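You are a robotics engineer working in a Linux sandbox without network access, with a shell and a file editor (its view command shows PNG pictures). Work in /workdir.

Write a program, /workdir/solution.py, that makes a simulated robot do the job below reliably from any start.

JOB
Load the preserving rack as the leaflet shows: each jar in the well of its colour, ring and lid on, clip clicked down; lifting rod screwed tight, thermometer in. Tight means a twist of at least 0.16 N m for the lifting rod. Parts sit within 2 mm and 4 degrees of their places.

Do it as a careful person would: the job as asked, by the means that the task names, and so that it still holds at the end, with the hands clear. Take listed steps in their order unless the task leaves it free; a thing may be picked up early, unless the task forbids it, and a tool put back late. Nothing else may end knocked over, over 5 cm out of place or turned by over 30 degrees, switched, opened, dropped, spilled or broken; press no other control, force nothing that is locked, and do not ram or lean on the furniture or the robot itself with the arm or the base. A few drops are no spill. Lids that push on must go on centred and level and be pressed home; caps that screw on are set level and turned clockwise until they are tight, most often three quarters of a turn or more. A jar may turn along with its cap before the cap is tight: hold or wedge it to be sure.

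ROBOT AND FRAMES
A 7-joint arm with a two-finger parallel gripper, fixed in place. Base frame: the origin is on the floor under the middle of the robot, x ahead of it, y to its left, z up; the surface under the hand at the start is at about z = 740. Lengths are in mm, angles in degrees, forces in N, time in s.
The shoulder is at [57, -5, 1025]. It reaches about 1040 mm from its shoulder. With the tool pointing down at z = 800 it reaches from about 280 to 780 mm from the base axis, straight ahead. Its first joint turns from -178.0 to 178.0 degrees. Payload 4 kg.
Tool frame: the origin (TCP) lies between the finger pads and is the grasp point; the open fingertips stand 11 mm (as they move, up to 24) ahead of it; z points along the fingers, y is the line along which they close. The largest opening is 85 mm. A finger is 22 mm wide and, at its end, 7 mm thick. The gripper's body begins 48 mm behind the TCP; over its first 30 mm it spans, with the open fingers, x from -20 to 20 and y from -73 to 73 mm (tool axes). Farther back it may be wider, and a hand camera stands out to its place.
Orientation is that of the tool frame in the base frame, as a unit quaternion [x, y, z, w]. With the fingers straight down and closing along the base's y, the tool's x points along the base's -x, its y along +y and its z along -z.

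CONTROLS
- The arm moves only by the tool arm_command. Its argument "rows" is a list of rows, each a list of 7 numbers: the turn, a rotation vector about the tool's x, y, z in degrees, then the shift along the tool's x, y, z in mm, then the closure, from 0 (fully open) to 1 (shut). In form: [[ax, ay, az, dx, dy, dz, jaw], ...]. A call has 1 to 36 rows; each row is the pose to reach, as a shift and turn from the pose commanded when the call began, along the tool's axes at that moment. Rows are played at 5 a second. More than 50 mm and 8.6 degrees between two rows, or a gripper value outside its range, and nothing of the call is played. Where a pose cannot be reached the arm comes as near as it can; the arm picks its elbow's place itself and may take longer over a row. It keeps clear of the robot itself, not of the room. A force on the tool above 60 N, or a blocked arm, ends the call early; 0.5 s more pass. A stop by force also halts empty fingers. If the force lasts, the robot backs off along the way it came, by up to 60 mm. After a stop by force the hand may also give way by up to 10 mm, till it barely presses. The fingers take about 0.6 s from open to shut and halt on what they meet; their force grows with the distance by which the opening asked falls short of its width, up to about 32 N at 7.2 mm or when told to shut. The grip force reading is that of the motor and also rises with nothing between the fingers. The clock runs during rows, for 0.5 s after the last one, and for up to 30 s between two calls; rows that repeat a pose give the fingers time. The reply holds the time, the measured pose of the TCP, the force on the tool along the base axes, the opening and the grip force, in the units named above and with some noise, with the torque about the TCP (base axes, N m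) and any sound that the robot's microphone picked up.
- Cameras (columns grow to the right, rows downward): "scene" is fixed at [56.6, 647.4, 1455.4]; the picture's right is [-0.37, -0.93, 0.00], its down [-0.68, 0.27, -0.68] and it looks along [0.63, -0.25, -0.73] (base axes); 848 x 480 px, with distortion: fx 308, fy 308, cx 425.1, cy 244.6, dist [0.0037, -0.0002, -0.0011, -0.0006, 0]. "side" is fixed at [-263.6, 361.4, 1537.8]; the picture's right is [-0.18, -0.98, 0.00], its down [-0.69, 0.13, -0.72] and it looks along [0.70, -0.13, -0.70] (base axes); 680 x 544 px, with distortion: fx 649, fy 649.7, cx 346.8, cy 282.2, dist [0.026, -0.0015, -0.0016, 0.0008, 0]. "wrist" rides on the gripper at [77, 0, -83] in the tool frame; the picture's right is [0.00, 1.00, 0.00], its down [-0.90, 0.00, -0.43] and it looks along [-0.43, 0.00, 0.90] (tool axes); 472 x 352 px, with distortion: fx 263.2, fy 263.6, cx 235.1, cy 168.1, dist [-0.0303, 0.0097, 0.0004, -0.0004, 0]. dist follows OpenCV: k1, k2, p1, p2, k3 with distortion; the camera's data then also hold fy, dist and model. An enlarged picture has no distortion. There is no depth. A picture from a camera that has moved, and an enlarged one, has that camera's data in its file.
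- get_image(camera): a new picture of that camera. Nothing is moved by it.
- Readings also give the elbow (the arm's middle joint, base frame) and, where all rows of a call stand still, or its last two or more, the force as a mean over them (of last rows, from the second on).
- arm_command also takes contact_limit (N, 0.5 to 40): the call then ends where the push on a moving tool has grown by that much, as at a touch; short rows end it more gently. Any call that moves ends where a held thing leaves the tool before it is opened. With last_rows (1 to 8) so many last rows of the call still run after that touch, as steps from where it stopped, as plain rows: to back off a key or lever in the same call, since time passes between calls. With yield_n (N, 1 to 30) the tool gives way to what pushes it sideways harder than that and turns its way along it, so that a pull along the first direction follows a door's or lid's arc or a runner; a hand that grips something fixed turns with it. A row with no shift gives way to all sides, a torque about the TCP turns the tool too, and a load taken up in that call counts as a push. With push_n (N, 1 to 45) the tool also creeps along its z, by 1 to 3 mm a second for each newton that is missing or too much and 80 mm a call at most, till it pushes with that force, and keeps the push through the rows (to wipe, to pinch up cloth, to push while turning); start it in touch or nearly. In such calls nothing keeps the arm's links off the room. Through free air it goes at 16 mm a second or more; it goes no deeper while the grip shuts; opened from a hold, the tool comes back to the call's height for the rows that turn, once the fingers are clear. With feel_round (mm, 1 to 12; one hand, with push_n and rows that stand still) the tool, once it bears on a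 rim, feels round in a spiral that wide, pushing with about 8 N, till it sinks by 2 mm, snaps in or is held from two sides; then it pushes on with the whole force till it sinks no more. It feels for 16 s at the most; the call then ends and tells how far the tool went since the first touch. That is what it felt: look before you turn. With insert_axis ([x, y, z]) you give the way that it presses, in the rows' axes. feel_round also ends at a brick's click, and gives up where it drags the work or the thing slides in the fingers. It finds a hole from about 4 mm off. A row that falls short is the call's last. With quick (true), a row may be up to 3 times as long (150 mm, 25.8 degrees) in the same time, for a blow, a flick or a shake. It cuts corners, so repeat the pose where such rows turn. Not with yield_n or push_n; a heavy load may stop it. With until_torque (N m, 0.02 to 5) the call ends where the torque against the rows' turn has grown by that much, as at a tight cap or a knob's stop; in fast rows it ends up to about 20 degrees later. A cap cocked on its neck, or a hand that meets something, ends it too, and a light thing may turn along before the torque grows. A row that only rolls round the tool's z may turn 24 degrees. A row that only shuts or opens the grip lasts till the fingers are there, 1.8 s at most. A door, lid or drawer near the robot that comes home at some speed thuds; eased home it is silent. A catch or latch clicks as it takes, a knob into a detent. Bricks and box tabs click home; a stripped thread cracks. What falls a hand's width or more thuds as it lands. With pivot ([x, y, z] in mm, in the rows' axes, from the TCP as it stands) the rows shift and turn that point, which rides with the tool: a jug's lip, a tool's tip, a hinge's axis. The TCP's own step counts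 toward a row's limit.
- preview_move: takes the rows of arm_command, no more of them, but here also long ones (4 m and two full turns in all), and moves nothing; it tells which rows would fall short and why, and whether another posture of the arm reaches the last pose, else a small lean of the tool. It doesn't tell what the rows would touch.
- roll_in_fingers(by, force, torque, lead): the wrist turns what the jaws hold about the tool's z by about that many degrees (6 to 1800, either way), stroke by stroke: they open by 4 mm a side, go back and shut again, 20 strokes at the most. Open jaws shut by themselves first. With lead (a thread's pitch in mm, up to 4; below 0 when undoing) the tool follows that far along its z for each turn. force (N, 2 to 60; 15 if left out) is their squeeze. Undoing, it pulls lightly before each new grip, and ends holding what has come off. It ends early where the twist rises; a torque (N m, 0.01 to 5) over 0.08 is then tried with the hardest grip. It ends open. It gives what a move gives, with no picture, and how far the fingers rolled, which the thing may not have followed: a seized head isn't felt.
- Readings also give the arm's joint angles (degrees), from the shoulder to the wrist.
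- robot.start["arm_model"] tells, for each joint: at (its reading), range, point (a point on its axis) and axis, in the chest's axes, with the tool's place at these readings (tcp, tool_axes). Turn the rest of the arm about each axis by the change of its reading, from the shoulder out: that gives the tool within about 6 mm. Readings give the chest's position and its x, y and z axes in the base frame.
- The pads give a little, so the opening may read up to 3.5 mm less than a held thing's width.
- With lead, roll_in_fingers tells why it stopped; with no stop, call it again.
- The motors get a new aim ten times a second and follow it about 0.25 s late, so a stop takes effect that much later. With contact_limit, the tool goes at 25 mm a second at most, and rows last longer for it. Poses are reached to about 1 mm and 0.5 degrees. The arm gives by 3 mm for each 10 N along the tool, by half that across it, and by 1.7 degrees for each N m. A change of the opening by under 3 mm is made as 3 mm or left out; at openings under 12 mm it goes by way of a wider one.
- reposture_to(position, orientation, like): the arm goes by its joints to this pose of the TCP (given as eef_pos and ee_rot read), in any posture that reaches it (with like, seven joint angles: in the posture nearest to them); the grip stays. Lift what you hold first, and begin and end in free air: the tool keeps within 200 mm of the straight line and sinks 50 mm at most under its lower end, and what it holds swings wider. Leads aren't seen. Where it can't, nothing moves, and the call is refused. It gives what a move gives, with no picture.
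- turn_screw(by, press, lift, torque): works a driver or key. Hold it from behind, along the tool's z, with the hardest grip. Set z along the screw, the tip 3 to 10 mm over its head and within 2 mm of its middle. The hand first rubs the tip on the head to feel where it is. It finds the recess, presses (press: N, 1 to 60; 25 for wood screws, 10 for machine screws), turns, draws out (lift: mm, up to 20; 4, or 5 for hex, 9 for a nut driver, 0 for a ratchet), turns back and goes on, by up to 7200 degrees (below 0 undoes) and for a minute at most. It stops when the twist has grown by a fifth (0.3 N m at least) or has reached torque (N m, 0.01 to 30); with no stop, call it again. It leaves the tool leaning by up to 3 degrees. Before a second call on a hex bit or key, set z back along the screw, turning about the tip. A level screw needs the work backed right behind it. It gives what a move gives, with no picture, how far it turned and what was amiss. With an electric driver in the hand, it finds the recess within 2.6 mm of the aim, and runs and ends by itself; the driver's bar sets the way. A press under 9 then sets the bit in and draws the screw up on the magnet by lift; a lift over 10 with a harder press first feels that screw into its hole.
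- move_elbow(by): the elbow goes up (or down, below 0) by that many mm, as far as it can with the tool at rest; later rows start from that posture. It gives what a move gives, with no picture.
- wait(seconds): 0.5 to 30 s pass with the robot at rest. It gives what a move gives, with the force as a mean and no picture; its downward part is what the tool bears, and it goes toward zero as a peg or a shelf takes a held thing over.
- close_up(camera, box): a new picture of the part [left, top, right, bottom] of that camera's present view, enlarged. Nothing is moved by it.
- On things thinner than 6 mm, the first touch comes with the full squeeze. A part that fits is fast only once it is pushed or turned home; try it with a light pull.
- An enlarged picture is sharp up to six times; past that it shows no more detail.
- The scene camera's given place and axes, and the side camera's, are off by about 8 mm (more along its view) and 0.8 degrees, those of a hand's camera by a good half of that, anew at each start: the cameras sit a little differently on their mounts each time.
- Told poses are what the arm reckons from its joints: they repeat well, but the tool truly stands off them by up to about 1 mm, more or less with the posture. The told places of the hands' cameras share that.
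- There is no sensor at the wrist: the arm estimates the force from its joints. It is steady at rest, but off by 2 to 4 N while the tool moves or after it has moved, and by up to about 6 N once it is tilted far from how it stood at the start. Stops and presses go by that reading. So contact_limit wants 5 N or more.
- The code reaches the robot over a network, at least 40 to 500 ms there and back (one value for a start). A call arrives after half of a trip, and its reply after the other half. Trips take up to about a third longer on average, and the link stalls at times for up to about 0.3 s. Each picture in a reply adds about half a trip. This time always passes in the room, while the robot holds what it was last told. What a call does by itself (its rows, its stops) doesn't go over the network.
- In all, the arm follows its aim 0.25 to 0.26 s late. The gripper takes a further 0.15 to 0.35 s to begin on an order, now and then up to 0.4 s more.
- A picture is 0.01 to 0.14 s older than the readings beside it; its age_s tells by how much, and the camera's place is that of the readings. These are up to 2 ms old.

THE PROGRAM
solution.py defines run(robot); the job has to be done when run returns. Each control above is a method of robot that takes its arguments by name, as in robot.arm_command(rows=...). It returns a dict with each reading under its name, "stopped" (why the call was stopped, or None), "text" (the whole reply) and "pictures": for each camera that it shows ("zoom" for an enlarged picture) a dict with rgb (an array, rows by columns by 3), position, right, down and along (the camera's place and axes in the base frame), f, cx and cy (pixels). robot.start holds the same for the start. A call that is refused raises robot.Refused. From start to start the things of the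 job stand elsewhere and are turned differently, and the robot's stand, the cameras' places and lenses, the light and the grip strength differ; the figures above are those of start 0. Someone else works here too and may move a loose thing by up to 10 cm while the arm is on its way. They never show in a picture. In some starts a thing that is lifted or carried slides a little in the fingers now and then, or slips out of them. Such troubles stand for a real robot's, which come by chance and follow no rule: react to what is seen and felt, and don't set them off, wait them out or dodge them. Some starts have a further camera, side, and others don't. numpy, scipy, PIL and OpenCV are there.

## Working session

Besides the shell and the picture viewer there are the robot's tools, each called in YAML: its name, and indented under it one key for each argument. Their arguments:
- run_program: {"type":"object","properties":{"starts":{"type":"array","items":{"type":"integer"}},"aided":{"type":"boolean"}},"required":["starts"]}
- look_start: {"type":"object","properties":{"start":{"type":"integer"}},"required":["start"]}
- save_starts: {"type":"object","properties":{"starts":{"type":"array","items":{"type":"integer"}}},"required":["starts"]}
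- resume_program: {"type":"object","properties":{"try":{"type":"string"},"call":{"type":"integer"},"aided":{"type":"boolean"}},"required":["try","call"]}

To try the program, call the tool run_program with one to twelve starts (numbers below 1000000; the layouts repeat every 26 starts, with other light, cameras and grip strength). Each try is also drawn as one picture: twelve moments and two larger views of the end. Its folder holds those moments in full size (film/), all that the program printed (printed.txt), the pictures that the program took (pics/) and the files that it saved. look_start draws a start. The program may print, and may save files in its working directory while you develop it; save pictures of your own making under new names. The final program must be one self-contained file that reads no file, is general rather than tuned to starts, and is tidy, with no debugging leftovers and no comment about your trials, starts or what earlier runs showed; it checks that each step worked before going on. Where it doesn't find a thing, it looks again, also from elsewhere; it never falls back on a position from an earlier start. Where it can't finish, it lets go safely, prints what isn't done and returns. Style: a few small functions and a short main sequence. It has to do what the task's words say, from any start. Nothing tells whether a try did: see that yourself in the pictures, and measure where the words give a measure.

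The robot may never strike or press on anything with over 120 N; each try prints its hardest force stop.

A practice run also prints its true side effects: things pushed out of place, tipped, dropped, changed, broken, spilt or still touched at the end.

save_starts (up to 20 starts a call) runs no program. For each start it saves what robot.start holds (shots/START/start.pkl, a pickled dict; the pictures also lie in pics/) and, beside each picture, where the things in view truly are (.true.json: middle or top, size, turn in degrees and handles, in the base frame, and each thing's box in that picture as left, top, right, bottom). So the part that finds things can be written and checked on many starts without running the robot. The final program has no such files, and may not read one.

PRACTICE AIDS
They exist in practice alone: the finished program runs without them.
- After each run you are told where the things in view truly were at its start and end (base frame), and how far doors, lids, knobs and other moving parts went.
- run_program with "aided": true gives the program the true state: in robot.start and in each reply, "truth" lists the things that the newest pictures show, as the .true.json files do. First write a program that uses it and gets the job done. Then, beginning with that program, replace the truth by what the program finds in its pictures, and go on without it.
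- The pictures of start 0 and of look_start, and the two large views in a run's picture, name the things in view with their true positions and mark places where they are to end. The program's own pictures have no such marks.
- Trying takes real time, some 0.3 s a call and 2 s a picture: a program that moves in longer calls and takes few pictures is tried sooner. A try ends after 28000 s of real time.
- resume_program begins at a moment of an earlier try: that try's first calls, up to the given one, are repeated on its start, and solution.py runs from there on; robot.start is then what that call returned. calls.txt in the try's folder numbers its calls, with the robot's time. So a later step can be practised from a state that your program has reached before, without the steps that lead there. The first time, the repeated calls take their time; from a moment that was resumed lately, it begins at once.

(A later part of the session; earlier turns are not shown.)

```bash
cd /workdir; ls; wc -l src/*; cat mk.sh dev.py; cat src/a_base.py src/b_arm.py
```

```text
cal0.py
dev.py
dl.py
ed.py
g1.py
g2.py
g3.py
geo.py
head.txt
kin0.py
lay.py
lib.py
mk.sh
mock.py
mont.py
pics
runs
shots
showlog.py
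solution.py
src
start0
t1.py
t2.py
t3.py
t4.py
tmp
vz.py
xlib.py
   86 src/a_base.py
  233 src/b_arm.py
  198 src/c_parts.py
  214 src/d_see.py
  121 src/e_bench.py
  305 src/f_hand.py
  211 src/g_job.py
   44 src/x_collect.py
   73 src/x_dev.py
   11 src/x_run.py
    7 src/x_survey.py
   11 src/x_t.py
 1514 total
#!/bin/bash
cd /workdir; cat src/[a-h]_*.py > lib.py; cat lib.py "$@" > solution.py
"dev.py [RUN STEP] [LAST]: builds solution.py for a whole try or for a resume"
import sys,os,pickle,glob,base64,zlib
a=sys.argv[1:]; last=int(a.pop()) if len(a)%2 else 99
os.system('./mk.sh src/x_dev.py src/x_run.py')
with open('solution.py','a') as f:
    if a:
        d=glob.glob(f'runs/{a[0]}*')[0]; s=pickle.load(open(d+'/states.pkl','rb'))[int(a[1])]
        f.write(f"import base64\nRESUME=pickle.loads(base64.b64decode({base64.b64encode(pickle.dumps(s))}))\nFIRST,LAST={a[1]},{last}\n"); print('resume',os.path.basename(d),'call',s['call'])
    else: f.write(f'RESUME=None\nFIRST,LAST=0,{last}\n')
"""Loads the preserving rack: jars, rings, lids, clips, lifting rod and thermometer.

Lengths are in mm and angles in degrees. A pose is a 4 x 4 matrix in the base frame.
"""
import itertools
from dataclasses import dataclass, field

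import cv2
import numpy as np
from scipy.spatial import cKDTree
from scipy.spatial.transform import Rotation

TABLE = 740.0
X, Y, Z = np.eye(3)


class Trouble(Exception):
    """A step did not work."""


# ---------------------------------------------------------------- geometry

def unit(v):
    return v / np.maximum(np.linalg.norm(v, axis=-1, keepdims=True), 1e-9)


def heading(angle):
    a = np.radians(angle)
    return np.stack([np.cos(a), np.sin(a), 0 * a], -1)


def bearing(v):
    return np.degrees(np.arctan2(v[1], v[0]))


def wrap(angle, period=360):
    return (angle + period / 2) % period - period / 2


def between(u, v):
    return np.degrees(np.arccos(np.clip(unit(u) @ unit(v), -1, 1)))


def apart(p, q):
    """Distance as seen from above."""
    return np.linalg.norm((p - q)[..., :2], axis=-1)


def shift(v):
    pose = np.eye(4)
    pose[:3, 3] = v
    return pose


def turn(vector):
    pose = np.eye(4)
    pose[:3, :3] = Rotation.from_rotvec(np.array(vector, float), degrees=True).as_matrix()
    return pose


def turn_of(pose):
    return Rotation.from_matrix(pose[:3, :3]).as_rotvec(degrees=True)


def swing(u, v):
    """The least turn that takes direction u to direction v."""
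    return turn(unit(np.cross(u, v)) * between(u, v))


def at(pose):
    return pose[:3, 3]


def carry(pose, points):
    return np.asarray(points, float) @ pose[:3, :3].T + at(pose)


def flat(place, angle=0.0):
    return shift(place) @ turn(Z * angle)


def about(point, rotation):
    return shift(point) @ rotation @ shift(-point)


inverse = np.linalg.inv


# ---------------------------------------------------------------- the arm

SHOULDER = np.array([60.0, 0.0, 1025.0])
UPPER_ARM, FOREARM, HAND = 420.8, 314.4, 309.5
WIDE = 85.0
DOWN = turn(X * 180)


def tool(place, facing, tilt=0.0):
    """The hand pointing down, its camera toward `facing`, its fingers tilted that way."""
    return flat(place, facing) @ turn(-Y * tilt) @ DOWN


def radial(place):
    """Distance and bearing of a place from the shoulder."""
    return apart(place, SHOULDER), bearing(place - SHOULDER)


def polar(distance, angle, height):
    return SHOULDER * [1, 1, 0] + distance * heading(angle) + Z * height


def wrist_angles(pose):
    """Joints 4 to 7 with the elbow up, or None where the pose is out of reach."""
    wrist = at(pose) - HAND * pose[:3, 2] - SHOULDER
    cosine = (wrist @ wrist - UPPER_ARM ** 2 - FOREARM ** 2) / (2 * UPPER_ARM * FOREARM)
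    if not -0.79 < cosine < 0.975:
        return None
    elbow = np.arccos(cosine)
    pitch = (np.arctan2(np.hypot(*wrist[:2]), wrist[2]) + elbow
             - np.arctan2(FOREARM * np.sin(elbow), UPPER_ARM + FOREARM * cosine))
    forearm = turn(Z * bearing(wrist)) @ turn(Y * np.degrees(pitch))
    m = forearm[:3, :3].T @ pose[:3, :3] @ np.diag([-1, -1, 1])
    q5, q6 = -bearing(m[:, 2]), between(m[:, 2], Z)
    q7 = -bearing(m[2] * [-1, 1, 1])
    if abs(q5) > 115:
        q5, q6, q7 = wrap(q5 + 180), -q6, wrap(q7 + 180)
    return (np.degrees(elbow), q5, q6, q7) if abs(q6) < 110 else None


def strain(pose):
    """How awkward a pose is for the arm: 0 is easy, infinite is out of reach."""
    angles = wrist_angles(pose)
    if angles is None:
        return np.inf
    q4, q5, q6, q7 = angles
    excess = [(28 - q4) / 12, (q4 - 130) / 15, (abs(q5) - 75) / 30, min(25 - q6, 40) / 15,
              (q6 - 95) / 15, (abs(q7) - 125) / 25]
    return np.maximum(excess, 0).sum() + abs(q7) / 400


def fingertip(opening):
    """How far the fingertips stand ahead of the TCP."""
    return np.sqrt(57 ** 2 - max(opening / 2 - 6.3, 0) ** 2) - 32.8


def hand_boxes(opening):
    """Low and high corners of boxes round the half of the hand with y > 0, pads first."""
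    t, h = fingertip(opening), opening / 2
    return np.array([
        [(-11, h, t - 6), (11, h + 7.5, t)], [(-11, h, t - 24), (11, h + 14, t - 6)],
        [(-14, h, t - 38), (14, h + 22, t - 24)], [(-20, h, t - 62), (20, h + 34, t - 38)],
        [(-20, 0, -105), (20, max(h + 34, 66), min(t - 62, -48))], [(-38, 0, -145), (38, 42, -82)],
        [(-46, 0, -360), (46, 46, -145)], [(-56, 0, -124), (-30, 18, -85)],
        [(38, 0, -130), (98, 16, -84)], [(30, 0, -169), (77, 46, -142)]], float)


def corners(boxes):
    picks = np.array(list(itertools.product((0, 1), repeat=3)))
    return boxes[:, picks, [0, 1, 2]]


def box_gap(points, boxes):
    gaps = np.maximum(boxes[:, 0] - points[:, None], points[:, None] - boxes[:, 1]).max(2)
    return gaps.min(initial=100.0)


def hand_gap(pose, opening, obstacles):
    """Room between the hand and the nearest of the obstacle points."""
    local = carry(inverse(pose), obstacles)
    local[:, 1] = abs(local[:, 1])
    near = (abs(local[:, 0]) < 130) & (local[:, 1] < 110) & (local[:, 2] < 60)
    return box_gap(local[near], hand_boxes(opening))


def hand_bottom(pose, opening):
    points = corners(hand_boxes(opening)).reshape(-1, 3)
    return carry(pose, np.vstack([points, points * [1, -1, 1]]))[:, 2].min()


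def to_polar(pose, roll_hint):
    """Distance, bearing, height, the fingers' lean and their roll, as seen from the shoulder."""
    distance, angle = radial(at(pose))
    local = turn(-Z * angle) @ pose
    lean = swing(-Z, local[:3, 2])
    roll = bearing((inverse(lean) @ local)[:3, 0])
    return np.array([distance, angle, pose[2, 3], *turn_of(lean)[:2],
                     roll_hint + wrap(roll - roll_hint)])


def from_polar(c):
    return flat(polar(*c[:3]), c[1]) @ turn([c[3], c[4], 0]) @ turn(Z * c[5]) @ DOWN


def sampled(waypoints, pace):
    """Poses along polar waypoints, at most `pace` times a row's limits apart."""
    poses = []
    for a, b in zip(waypoints, waypoints[1:]):
        d = abs(b - a)
        length = np.linalg.norm([d[0], np.radians(d[1]) * max(a[0], b[0]), d[2]])
        angle = np.hypot(np.hypot(d[3], d[4]), max(d[1], abs(b[1] - a[1] + b[5] - a[5])))
        count = int(np.ceil(max(length / 45, angle / 7.2) / pace - 0.01))
        poses += [from_polar(a + (b - a) * (i + 1) / count) for i in range(count)]
    return poses or [from_polar(waypoints[-1])]


def routes(start, roll, goal, pace):
    """Ways to the goal, from the most direct to the highest."""
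    a = to_polar(start, roll)
    goal_roll = wrist_angles(goal)[3]
    rolls = [r for r in (goal_roll - 360, goal_roll, goal_roll + 360) if abs(r) < 200]
    for hint in sorted(rolls, key=lambda r: abs(r - roll)):
        b = to_polar(goal, hint)
        for level in TABLE + np.array([0, 130, 170, 220, 270, 330]):
            raised = [np.r_[c[:2], max(c[2], level), c[3:]] for c in (a, b)]
            drawn_in = [np.r_[min(c[0], 540), c[1:3], 0, 0, c[5]] for c in raised]
            for via in (raised, [raised[0], *drawn_in, raised[1]], drawn_in):
                yield sampled([a, *via, b], pace)


class Arm:
    """Moves the hand and keeps the latest readings."""

    def __init__(self, robot):
        self.robot = robot
        self.reading = robot.start
        self.opening = min(robot.start["width"], WIDE)
        self.load = None

    @property
    def pose(self):
        rotation = Rotation.from_quat(self.reading["ee_rot"]).as_rotvec(degrees=True)
        return shift(self.reading["eef_pos"]) @ turn(rotation)

    @property
    def width(self):
        return self.reading["width"]

    def call(self, control, **arguments):
        self.reading = {**self.reading, **getattr(self.robot, control)(**arguments)}
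        return self.reading

    def rows(self, start, poses):
        rows, last = [], np.zeros(3)
        for step in (inverse(start) @ pose for pose in poses):
            short = turn_of(step)
            last = min(short, short - 360 * unit(short), key=lambda v: np.linalg.norm(v - last))
            rows.append([*last.tolist(), *at(step).tolist(), 1 - self.opening / WIDE])
        return rows

    def follow(self, poses, **limits):
        """Plays the poses; tells whether something stopped the arm."""
        start = self.pose
        for i in range(0, len(poses), 36):
            if self.call("arm_command", rows=self.rows(start, poses[i:i + 36]), **limits)["stopped"]:
                return True
            start = poses[i:i + 36][-1]
        return False

    def line(self, goal, step=20.0, **limits):
        start = self.pose
        change = inverse(start) @ goal
        count = int(max(np.linalg.norm(at(change)) / step, np.linalg.norm(turn_of(change)) / 6)) + 1
        return self.follow([start @ shift(at(change) * s) @ turn(turn_of(change) * s)
                            for s in np.arange(1, count + 1) / count], **limits)

    def nudge(self, way, **limits):
        return self.line(shift(way) @ self.pose, **limits)

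    def grip(self, opening):
        self.opening = float(np.clip(opening, 0, WIDE))
        self.follow([self.pose] * 4)

    def can_follow(self, poses):
        picks = np.unique(np.linspace(0, len(poses) - 1, 36).round().astype(int))
        rows = self.rows(self.pose, [poses[i] for i in picks])
        try:
            return "would fall short" not in self.robot.preview_move(rows=rows)["text"]
        except self.robot.Refused:
            return False

    def room(self, pose, obstacles):
        """Room round the hand and its load at a pose."""
        opening = max(self.opening, self.width)
        gap = min(hand_gap(pose, opening, obstacles), hand_bottom(pose, opening) - TABLE)
        if self.load:
            held, box = pose @ self.load.pose, self.load.bounds[None]
            gap = min(gap, box_gap(carry(inverse(held), obstacles), box),
                      carry(held, corners(box)[0])[:, 2].min() - TABLE)
        return gap

    def plan(self, goal, obstacles, then=()):
        """A free path to the goal from which the poses in `then` can be reached, or None."""
        if wrist_angles(goal) is None:
            return None
        margin = min(22, self.room(self.pose, obstacles) - 2, self.room(goal, obstacles) - 2)
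        previews = 0
        for path in routes(self.pose, self.reading["joint angles"][6], goal, 0.7 if self.load else 1):
            if all(map(wrist_angles, path[1:])) and all(self.room(p, obstacles) > margin for p in path):
                if self.can_follow([*path, *then]):
                    return path
                previews += 1
                if previews == 4:
                    break
        return None

    def straighten(self):
        """Brings the arm into its plain, elbow-up posture, high over the table."""
        angle = np.clip(radial(at(self.pose))[1], -80, 80)
        goal = tool(polar(450, angle, TABLE + 290), angle)
        q4, _, q6, _ = wrist_angles(goal)
        self.call("reposture_to", position=at(goal).tolist(),
                  orientation=Rotation.from_matrix(goal[:3, :3]).as_quat().tolist(),
                  like=[float(q) for q in (angle, 180 - q4 - q6, 0, q4, 0, q6, 0)])

    def travel(self, goal, obstacles, then=()):
        path = self.plan(goal, obstacles, then)
        if path is None:
            raise Trouble("no free way for the arm")
        if self.follow(path):
            raise Trouble("the arm was stopped on its way")
```

```bash
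cd /workdir; cat src/c_parts.py src/d_see.py
```

```text
# ---------------------------------------------------------------- shapes of the things
# An edge is a row of 12 numbers: point, tangent, a direction to the outside, and the tint
# (weights of log red, green and blue) in which the inside stands out from the outside.

LIGHT = np.array([0.5, 0.4, 0.1])
WARM = np.array([0.7, 0.0, -0.7])
PALE = np.array([0.9, 0.2, -0.5])
BLACK = -0.35 * LIGHT
RED = np.array([0.7, -0.7, 0.0])
COLOURS = {"purple": np.array([0.6, -0.78, 0.18]), "green": np.array([0.25, 0.55, -0.8]),
           "orange": np.array([0.65, 0.11, -0.76]), "yellow": np.array([0.46, 0.35, -0.81])}
WELLS = {"purple": 45, "green": 135, "orange": 225, "yellow": 315}
WELL_CIRCLE, TUBE = 66.5, np.array([88.0, 0.0, 52.0])
CLIP_HALF = [(11, 19), (16, 9), (27, 9), (28.7, 6.5), (28.7, -10.5), (27.3, -14.2), (30.7, -18.8)]
CLIP_LINE = np.array([(-x, 0, z) for x, z in CLIP_HALF[::-1]] + [(x, 0, z) for x, z in CLIP_HALF])


def edges(points, tangents, outward, tint):
    return np.hstack(np.broadcast_arrays(points, tangents, outward, tint)).astype(float)


def circle(centre, radius, tint, count=32, side=1):
    out = heading(np.arange(count) * 360 / count)
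    return edges(centre + radius * out, np.cross(Z, out), side * out, tint)


def band(centre, inner, outer, tint, count=32):
    return np.vstack([circle(centre, outer, tint, count), circle(centre, inner, tint, count, -1)])


def segment(a, b, outward, tint, count):
    a, b = np.array(a, float), np.array(b, float)
    return edges(a + np.outer((np.arange(count) + 0.5) / count, b - a), unit(b - a), outward, tint)


def rectangle(length, width, z, tint, count=10):
    ends = [np.array([x * length / 2, y * width / 2, z]) for x, y in ((1, 1), (-1, 1), (-1, -1), (1, -1))]
    return np.vstack([segment(a, b, unit(np.cross(b - a, Z)), tint, count)
                      for a, b in zip(ends, ends[1:] + ends[:1])])


def flanks(eye, radius, low, high, tint, count):
    """The two sides of a cylinder round z as seen from the eye."""
    spread = np.degrees(np.arccos(min(1.0, radius / np.hypot(*eye[:2]))))
    sides = heading(bearing(eye) + np.array([spread, -spread]))
    return np.vstack([segment(radius * s + Z * low, radius * s + Z * high, s, tint, count) for s in sides])


def rim(eye, radius, z, facing, tint, count=32):
    """The part of a cylinder's end that lies on its outline; `facing` is 1 at the top, else -1."""
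    e = circle(Z * z, radius, tint, count)
    sight = eye - e[:, :3]
    keep = ((sight * e[:, 6:9]).sum(1) > 0) != (sight[:, 2] * facing > 0)
    e[:, 6:9] += facing * Z
    return e[keep]


def jar_outline(eye, tint):
    parts = [rim(eye, 24, 44, 1, tint), rim(eye, 24, 3, -1, tint)]
    if np.hypot(*eye[:2]) > 0.15 * abs(eye[2]) + 24:
        parts.append(flanks(eye, 24, 3, 44, tint, 5))
    return np.vstack(parts)


def ring_outline(eye):
    ring = band(Z, 22.5, 26.6, RED)
    tab = [segment((28, y, 1), (36, y, 1), Y * y, 1.1 * RED, 4) for y in (-6, 6)]
    return np.vstack([ring[ring[:, 0] < 25.8], *tab, segment((36.5, -6, 1), (36.5, 6, 1), X, 1.1 * RED, 4)])


def lid_outline(eye):
    return band(Z * 12, 23.4, 26.6, LIGHT)


def clip_outline(eye):
    """From its side a clip shows its bright cut edge, from above the outline of its strip."""
    parts = []
    for a, b in zip(CLIP_LINE, CLIP_LINE[1:]):
        normal, count = unit(np.cross(b - a, Y)), int(np.linalg.norm(b - a) / 5) + 1
        for s in (1, -1):
            if abs(eye[1]) > abs(eye[2]):
                offset = Y * 8 * np.sign(eye[1]) + 0.6 * s * normal
                parts.append(segment(a + offset, b + offset, s * normal, LIGHT, count))
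            elif normal @ unit(eye - a) > 0.3 and min(a[2], b[2]) > -11:
                parts.append(segment(a + Y * 8 * s, b + Y * 8 * s, Y * s, PALE, 2 * count))
    return np.vstack(parts)


def rod_outline(eye):
    return np.vstack([flanks(eye, 3.7, -122, -16, PALE, 20), flanks(eye, 15.3, -7, 9, BLACK, 4),
                      rim(eye, 12.5, 14, 1, BLACK), rim(eye, 3, -127, -1, PALE, 6)])


def thermometer_outline(eye):
    return np.vstack([flanks(eye, 2.8, -102, -22, PALE, 18), flanks(eye, 21, -3, 5, WARM, 4),
                      rim(eye, 21, 5.5, 1, WARM), rim(eye, 1, -107.5, -1, PALE, 4)])


def rack_outline(eye):
    wells = [band(WELL_CIRCLE * heading(WELLS[c]) + Z * 18, 25.5, 31, COLOURS[c], 12) for c in WELLS]
    return np.vstack([*wells, circle(Z * 7, 105, PALE, 24)])


def rack_marks(eye):
    """The rack's dark holes, which show its place more sharply than its wells do."""
    outer = [97.1 * heading(a) for a in range(0, 360, 10)]
    inner = [25 * heading(a) for a in range(0, 360, 45)]
    return np.vstack([circle(p + Z * 7, 2, -LIGHT, 6) for p in outer + inner])


def leaflet_outline(eye):
    sides = [segment((0, 211 * s, 2), (20, 211 * s, 37), Y * s, PALE, 6) for s in (1, -1)]
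    return np.vstack([segment((0, -211, 2), (0, 211, 2), -X, PALE, 30), *sides])


def grid(corner, *sides, pitch=5.0):
    """Points over the line, face or block that the sides span."""
    spans = [np.outer(np.linspace(0, 1, int(np.linalg.norm(s) / pitch) + 2), s) for s in sides]
    return np.array([corner + sum(p) for p in itertools.product(*spans)])


def drum(centre, radius, low, high):
    """Points over the side and the ends of a cylinder."""
    rings = [(radius, z) for z in np.linspace(low, high, int((high - low) / 6) + 2)]
    rings += [(r, z) for r in np.arange(radius - 8, 0, -8) for z in (low, high)]
    return np.vstack([circle(centre + Z * z, r, Z, int(r * 1.3) + 4)[:, :3] for r, z in rings])


@dataclass(eq=False)
class Kind:
    """What a kind of thing looks like and how it may lie on the table."""
    name: str
    outline: callable
    body: np.ndarray
    rests: tuple = (np.eye(4),)
    turns: range = range(1)             # the headings that a search tries
    pitch: float = 1.0                  # the search's grid
    probe: tuple = (1.5, 2.0)           # how far inside and outside of an edge it compares
    colours: tuple = ("grey",)
    slack: tuple = (20, 20, 0, 0, 0, 10)  # how freely a fit shifts and turns it
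    twins: range = range(1)             # turns about its z that leave it the same


O = np.zeros(3)
ROUND = range(0, 360, 15)
STICK = dict(turns=range(0, 360, 3), pitch=1.5, probe=(2.7, 3), slack=(20, 20, 4, 0, 4, 10), twins=ROUND)
PLANK = dict(turns=range(0, 180, 4), pitch=3.0, probe=(5, 6), colours=("orange", "yellow"))
JARS = {c: Kind(f"{c} jar", lambda eye, c=c: jar_outline(eye, 0.7 * COLOURS[c] + 0.3 * WARM),
                np.vstack([drum(O, 25, 0, 50), drum(O, 27, 50, 56), drum(O, 22.5, 56, 64)]), pitch=2.5,
                probe=(11, 7), colours=(c,), slack=(20, 20, 0, 0, 0, 0), twins=ROUND) for c in WELLS}
RING = Kind("ring", ring_outline, np.vstack([circle(Z, 26.6, Z)[:, :3], grid(X * 27 - Y * 6, X * 9.5, Y * 12)]),
            (shift(Z * 15), np.eye(4)), range(0, 360, 10), 1.25, colours=("orange", "purple"))
LID = Kind("lid", lid_outline, drum(O, 27, 0, 12), slack=(20, 20, 0, 0, 0, 0), twins=ROUND)
CLIP = Kind("clip", clip_outline,
            np.vstack([grid(a - Y * 8, b - a, Y * 16, pitch=6) for a, b in zip(CLIP_LINE, CLIP_LINE[1:])]),
            (shift(Z * 8) @ turn(X * 90), shift(Z * 19)), range(0, 360, 4), probe=(0.6, 2.2),
            twins=range(0, 360, 180))
ROD = Kind("lifting rod", rod_outline, np.vstack([drum(O, 4, -127, -14), drum(O, 15.5, -14, 14)]),
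           (shift(Z * 15.8) @ turn(Y * 84.5),), **STICK)
THERMOMETER = Kind("thermometer", thermometer_outline, np.vstack([drum(O, 3, -107.5, -6), drum(O, 21, -6, 6)]),
                   (shift(Z * 21) @ turn(Y * 80),), **STICK)
RACK = Kind("rack", rack_outline,
            np.vstack([drum(O, 105, 6, 7), drum(O, 10.5, 7, 26), drum(TUBE * [1, 1, 0], 7, 7, 52)]
                      + [circle(WELL_CIRCLE * heading(a) + Z * 23, 30, Z)[:, :3] for a in WELLS.values()]),
            turns=range(0, 360, 4), pitch=2.0, probe=(2.5, 4), colours=("grey", *COLOURS))
BOARD = Kind("ring board", lambda eye: rectangle(192, 152, 3, WARM),
             np.vstack([grid(np.array([-96, -76, 6]), X * 192, Y * 152, pitch=8)]
                       + [grid(np.array([-98, y, 15]), X * 196) for y in (-60, -35, 35, 60)]), **PLANK)
STAND = Kind("stand", lambda eye: rectangle(140, 80, 3, WARM),
             np.vstack([grid(np.array([-70, -40, 6]), X * 140, Y * 80), drum(X * 30, 16, 6, 40),
                        drum(-X * 30, 16, 6, 40)]), **PLANK)
LEAFLET = Kind("leaflet", leaflet_outline,
               np.vstack([grid(-Y * 212, Y * 424, np.array([152, 0, 274]), pitch=9),
                          grid(-Y * 212 + Z * 3, Y * 424, X * 165, pitch=12)]),
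               turns=range(-90, 120, 2), pitch=4.0, probe=(5, 8))


@dataclass(eq=False)
class Thing:
    kind: Kind
    pose: np.ndarray
    match: float = 1.0                  # the share of its edges that the pictures bear out
    views: list = field(default_factory=list)
    seated: bool = False

    @property
    def place(self):
        return at(self.pose)

    @property
    def points(self):
        return carry(self.pose, self.kind.body)

    @property
    def bounds(self):
        return np.array([self.kind.body.min(0), self.kind.body.max(0)])


# ---------------------------------------------------------------- seeing

def camera_pose(picture):
    pose = shift(picture["position"])
    pose[:3, :3] = np.transpose([picture[axis] for axis in ("right", "down", "along")])
    return pose


class View:
    """An undistorted picture in log colours, blank where the fingers hide the scene."""

    def __init__(self, picture, hand, opening, correction):
        self.told = camera_pose(picture)
        self.pose = self.told @ correction
        self.focal, self.middle = picture["f"], np.array([picture["cx"], picture["cy"]])
        self.colours = np.log(cv2.GaussianBlur(np.float32(picture["rgb"]), (0, 0), 0.6) + 12)
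        for box in corners(hand_boxes(opening)[:4]):
            for side in (1, -1):
                self.hide(carry(hand, box * [1, side, 1]))

    @property
    def eye(self):
        return at(self.pose)

    def project(self, points):
        local = (points - self.eye) @ self.pose[:3, :3]
        return local[..., :2] / np.maximum(local[..., 2:], 1) * self.focal + self.middle

    def hide(self, points):
        outline = cv2.convexHull(np.int32(self.project(points).clip(-20000, 20000)))
        cv2.fillConvexPoly(self.colours, outline, [np.nan] * 3)

    def sample(self, points):
        """Colours at a two-dimensional array of points."""
        return cv2.remap(self.colours, np.float32(self.project(points)), None, cv2.INTER_LINEAR,
                         borderValue=[np.nan] * 3)

    def ground(self, pixels, height):
        rays = np.c_[(pixels - self.middle) / self.focal, np.ones(len(pixels))] @ self.pose[:3, :3].T
        return self.eye + rays * (height - self.eye[2]) / np.minimum(rays[:, 2:], -0.3)

    def field(self, height, pitch):
        """A level grid of points that covers the picture."""
        rows, columns = self.colours.shape[:2]
        seen = self.ground(np.array([(0, 0), (columns, 0), (0, rows), (columns, rows)]), height)
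        xs, ys = (np.arange(seen[:, i].min(), seen[:, i].max(), pitch) for i in (0, 1))
        return np.stack(np.broadcast_arrays(xs[None], ys[:, None], height), -1)


def placed_edges(outline, pose, eye):
    """Points, outward directions square to the line of sight, and tints of a thing's edges."""
    e = outline(carry(inverse(pose), eye))
    points, tangents, outward = carry(pose, e[:, :3]), e[:, 3:6] @ pose[:3, :3].T, e[:, 6:9] @ pose[:3, :3].T
    normals = unit(np.cross(tangents, points - eye))
    return points, normals * np.sign((normals * outward).sum(1, keepdims=True)), e[:, 9:]


def edge_offsets(view, outline, pose, reach):
    """For each edge point in view: how far out and how plainly the picture has that edge."""
    points, normals, tints = placed_edges(outline, pose, view.eye)
    pixel = np.linalg.norm(at(pose) - view.eye) / view.focal
    gap = max(0.9 * pixel, reach / 6, 0.3)
    count = int(np.ceil(3 * max(reach, 2 * pixel) / gap))
    steps = np.arange(-count - 3, count + 4) * gap / 3
    profile = (view.sample(points[:, None] + steps[:, None] * normals[:, None]) * tints[:, None]).sum(2)
    contrast, steps = profile[:, :-6] - profile[:, 6:], steps[3:-3]
    seen = np.isfinite(contrast).all(1)
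    contrast = contrast[seen]
    best = (np.tanh(2 * contrast) * (1 - 0.4 * (steps / steps[-1]) ** 2) + 0.5 * contrast).argmax(1)
    peak = np.maximum(contrast - 0.7 * contrast[np.arange(len(best)), best, None], 0)
    peak *= abs(steps - steps[best, None]) < 1.1 * gap
    offsets = ((peak + 1e-9) * steps).sum(1) / (peak + 1e-9).sum(1)
    plain = np.clip(contrast[np.arange(len(best)), best] / 0.12 - 0.25, 0, 1)
    return points[seen], normals[seen], offsets, plain, np.full(len(best), pixel), tints[seen, 0]


def motion_rows(frame, points, normals):
    """How each edge moves outward with a shift along and a turn about the frame's axes."""
    return np.hstack([normals @ frame[:3, :3], np.radians(np.cross(points - at(frame), normals)) @ frame[:3, :3]])


def robust_step(rows, offsets, weights, slack, scale):
    rows = rows * slack
    step = np.zeros(rows.shape[1])
    for _ in range(6):
        w = weights / (1 + ((rows @ step - offsets) / scale) ** 2) / scale ** 2
        step = np.linalg.solve(rows.T @ (rows * w[:, None]) + 4 * np.eye(len(step)), rows.T @ (w * offsets))
    return step * slack


def small_move(step):
    return shift(step[:3]) @ turn(step[3:6])


def level_frame(pose):
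    """Upright axes at a thing, x along its length."""
    along = pose[:3, 0] if abs(pose[2, 0]) < 0.7 else pose[:3, 2]
    return flat(at(pose), bearing(along))


def fit(kind, pose, views, reach=5.0, slack=None, frame=None, outline=None):
    """The thing drawn onto its edges in the views. Blur may swell the edges by about a pixel."""
    slack, outline = np.r_[kind.slack if slack is None else slack, 0.5], outline or kind.outline
    for reach in (reach, reach, *np.geomspace(reach, min(reach, 1.5), 4)):
        found = [edge_offsets(view, outline, pose, reach) for view in views]
        points, normals, offsets, plain, pixel, groups = map(np.concatenate, zip(*found))
        axes = level_frame(pose) if frame is None else frame
        rows, tolerance = np.c_[motion_rows(axes, points, normals), pixel], 0.4 + 0.7 * pixel
        step = robust_step(rows, offsets, plain, slack, np.maximum(tolerance / 2, reach / 3))
        pose = axes @ small_move(step) @ inverse(axes) @ pose
    agree = plain * (abs(rows @ step - offsets) < tolerance)
    names, counts = np.unique(outline(carry(inverse(pose), views[0].eye))[:, 9], return_counts=True)
    shares = [agree[groups == n].sum() / max((groups == n).sum(), 0.6 * c) for n, c in zip(names, counts)]
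    return Thing(kind, pose, np.prod(shares) ** (1 / len(shares)), views)


def hue(thing):
    """The colour just inside the thing's edges, without its brightness."""
    samples = []
    for view in thing.views:
        points, normals, _ = placed_edges(thing.kind.outline, thing.pose, view.eye)
        samples += [c - c.mean() for c in view.sample((points - thing.kind.probe[0] * normals)[None])[0]]
    return np.nanmedian(samples, 0) if np.isfinite(samples).any() else O


def colour_name(thing):
    seen = hue(thing)
    return "grey" if np.linalg.norm(seen) < 0.24 else min(COLOURS, key=lambda c: between(seen, COLOURS[c]))


def guesses(kind, rest, view, count):
    """The likeliest poses of a kind of thing in one view, by trying all places and headings."""
    points, normals, tints = placed_edges(kind.outline, rest, Z * 1e4 + X)
    keep = np.linspace(0, len(points) - 1, min(len(points), 56)).astype(int)
    points, normals, tints = points[keep], normals[keep], tints[keep]
    places = view.field(TABLE + np.median(points[:, 2]), kind.pitch)
    colours, (height, width) = view.sample(places), places.shape[:2]
    pad = int((np.hypot(*points.T[:2]).max() + 10) / kind.pitch)
    layers = {}
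    for tint in set(map(tuple, tints)):
        level = np.pad((colours @ tint - 4 * sum(tint)) * 40 + 128, pad, constant_values=np.nan).clip(1, 254)
        layers[tint] = np.uint8(np.nan_to_num(level, nan=0)), np.uint8(np.nan_to_num(level, nan=255))
    best, angles = np.zeros((height, width), np.uint8), np.zeros((height, width), np.int16)
    cap = 9
    for angle in kind.turns:
        inner, outer = ((carry(turn(Z * angle), points + d * normals)[:, :2] / kind.pitch).round().astype(int)
                        + pad for d in (-kind.probe[0], kind.probe[1]))
        total = np.zeros((height, width), np.uint16)
        for (ax, ay), (bx, by), tint in zip(inner, outer, map(tuple, tints)):
            step = cv2.subtract(layers[tint][0][ay:ay + height, ax:ax + width],
                                layers[tint][1][by:by + height, bx:bx + width])
            total += cv2.threshold(step, cap, cap, cv2.THRESH_TRUNC)[1]
        total = cv2.convertScaleAbs(total, alpha=100 / cap / len(points))
        angles[total > best] = angle
        best = cv2.max(best, total)
    found = []
    for _ in range(count):
        _, score, _, (x, y) = cv2.minMaxLoc(best)
        if score > 45:
            found.append((score, flat(places[y, x] * [1, 1, 0] + Z * TABLE, angles[y, x]) @ rest))
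        cv2.circle(best, (x, y), int(18 / kind.pitch), 0, -1)
    return found


def calibrate(rack, views):
    """The true seat of the hand camera, as a correction, and the rack's pose along with it."""
    pose, correction = rack.pose, np.eye(4)
    slack = np.array([10, 10, 0, 0, 0, 3, 5, 5, 5, 1, 1, 1])
    for outline, reach in [(rack_outline, r) for r in (10, 10, 6, 3, 2)] + [(rack_marks, 1.2)] * 3:
        found, rows = [edge_offsets(v, outline, pose, reach) for v in views], []
        for view, (points, normals, *_) in zip(views, found):
            rows.append(np.hstack([motion_rows(pose, points, normals), -motion_rows(view.pose, points, normals)]))
        _, _, offsets, plain, *_ = map(np.concatenate, zip(*found))
        step = robust_step(np.vstack(rows), offsets, plain, slack, reach / 3)
        pose, correction = pose @ small_move(step), correction @ small_move(step[6:])
        for view in views:
            view.pose = view.told @ correction
    return correction, Thing(RACK, pose, np.mean(abs(offsets[plain > 0.5]) < 0.6))


def table_outline(views):
    """The convex outline of the blue table top."""
    points = []
    for view in views:
        blue = cv2.erode(np.uint8(view.colours @ WARM < -0.14), np.ones((7, 7)))
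        points.append(view.ground(np.argwhere(blue[::4, ::4])[:, ::-1] * 4, TABLE)[:, :2])
    return cv2.convexHull(np.float32(np.vstack(points)))


def depth_in(outline, place):
    return cv2.pointPolygonTest(outline, (float(place[0]), float(place[1])), True)


def seeing(views, place):
    return [v for v in views if np.isfinite(v.sample(place[None, None])).all()]


def locate(kind, views, allowed, count):
    """Things of a kind in the views at places that are allowed, the best first."""
    hints = [g for view in views for rest in kind.rests for g in guesses(kind, rest, view, count + 2)]
    tried, found = [], []
    for _, pose in sorted(hints, key=lambda g: -g[0]):
        if len(tried) < 10 * count + 10 and allowed(at(pose)) and all(abs(pose - p).max() > 0.2 and (
                apart(at(pose), at(p)) > 6 or abs(pose - p)[:3, :3].max() > 0.2) for p in tried):
            tried.append(pose)
            found.append(fit(kind, pose, seeing(views, at(pose)) or views, 2 * kind.pitch + 3))
    things = []
    for thing in sorted(found, key=lambda t: -t.match):
        if (allowed(thing.place) and all(apart(thing.place, t.place) > 25 for t in things)
                and colour_name(thing) in kind.colours):
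            things.append(thing)
    return things
```

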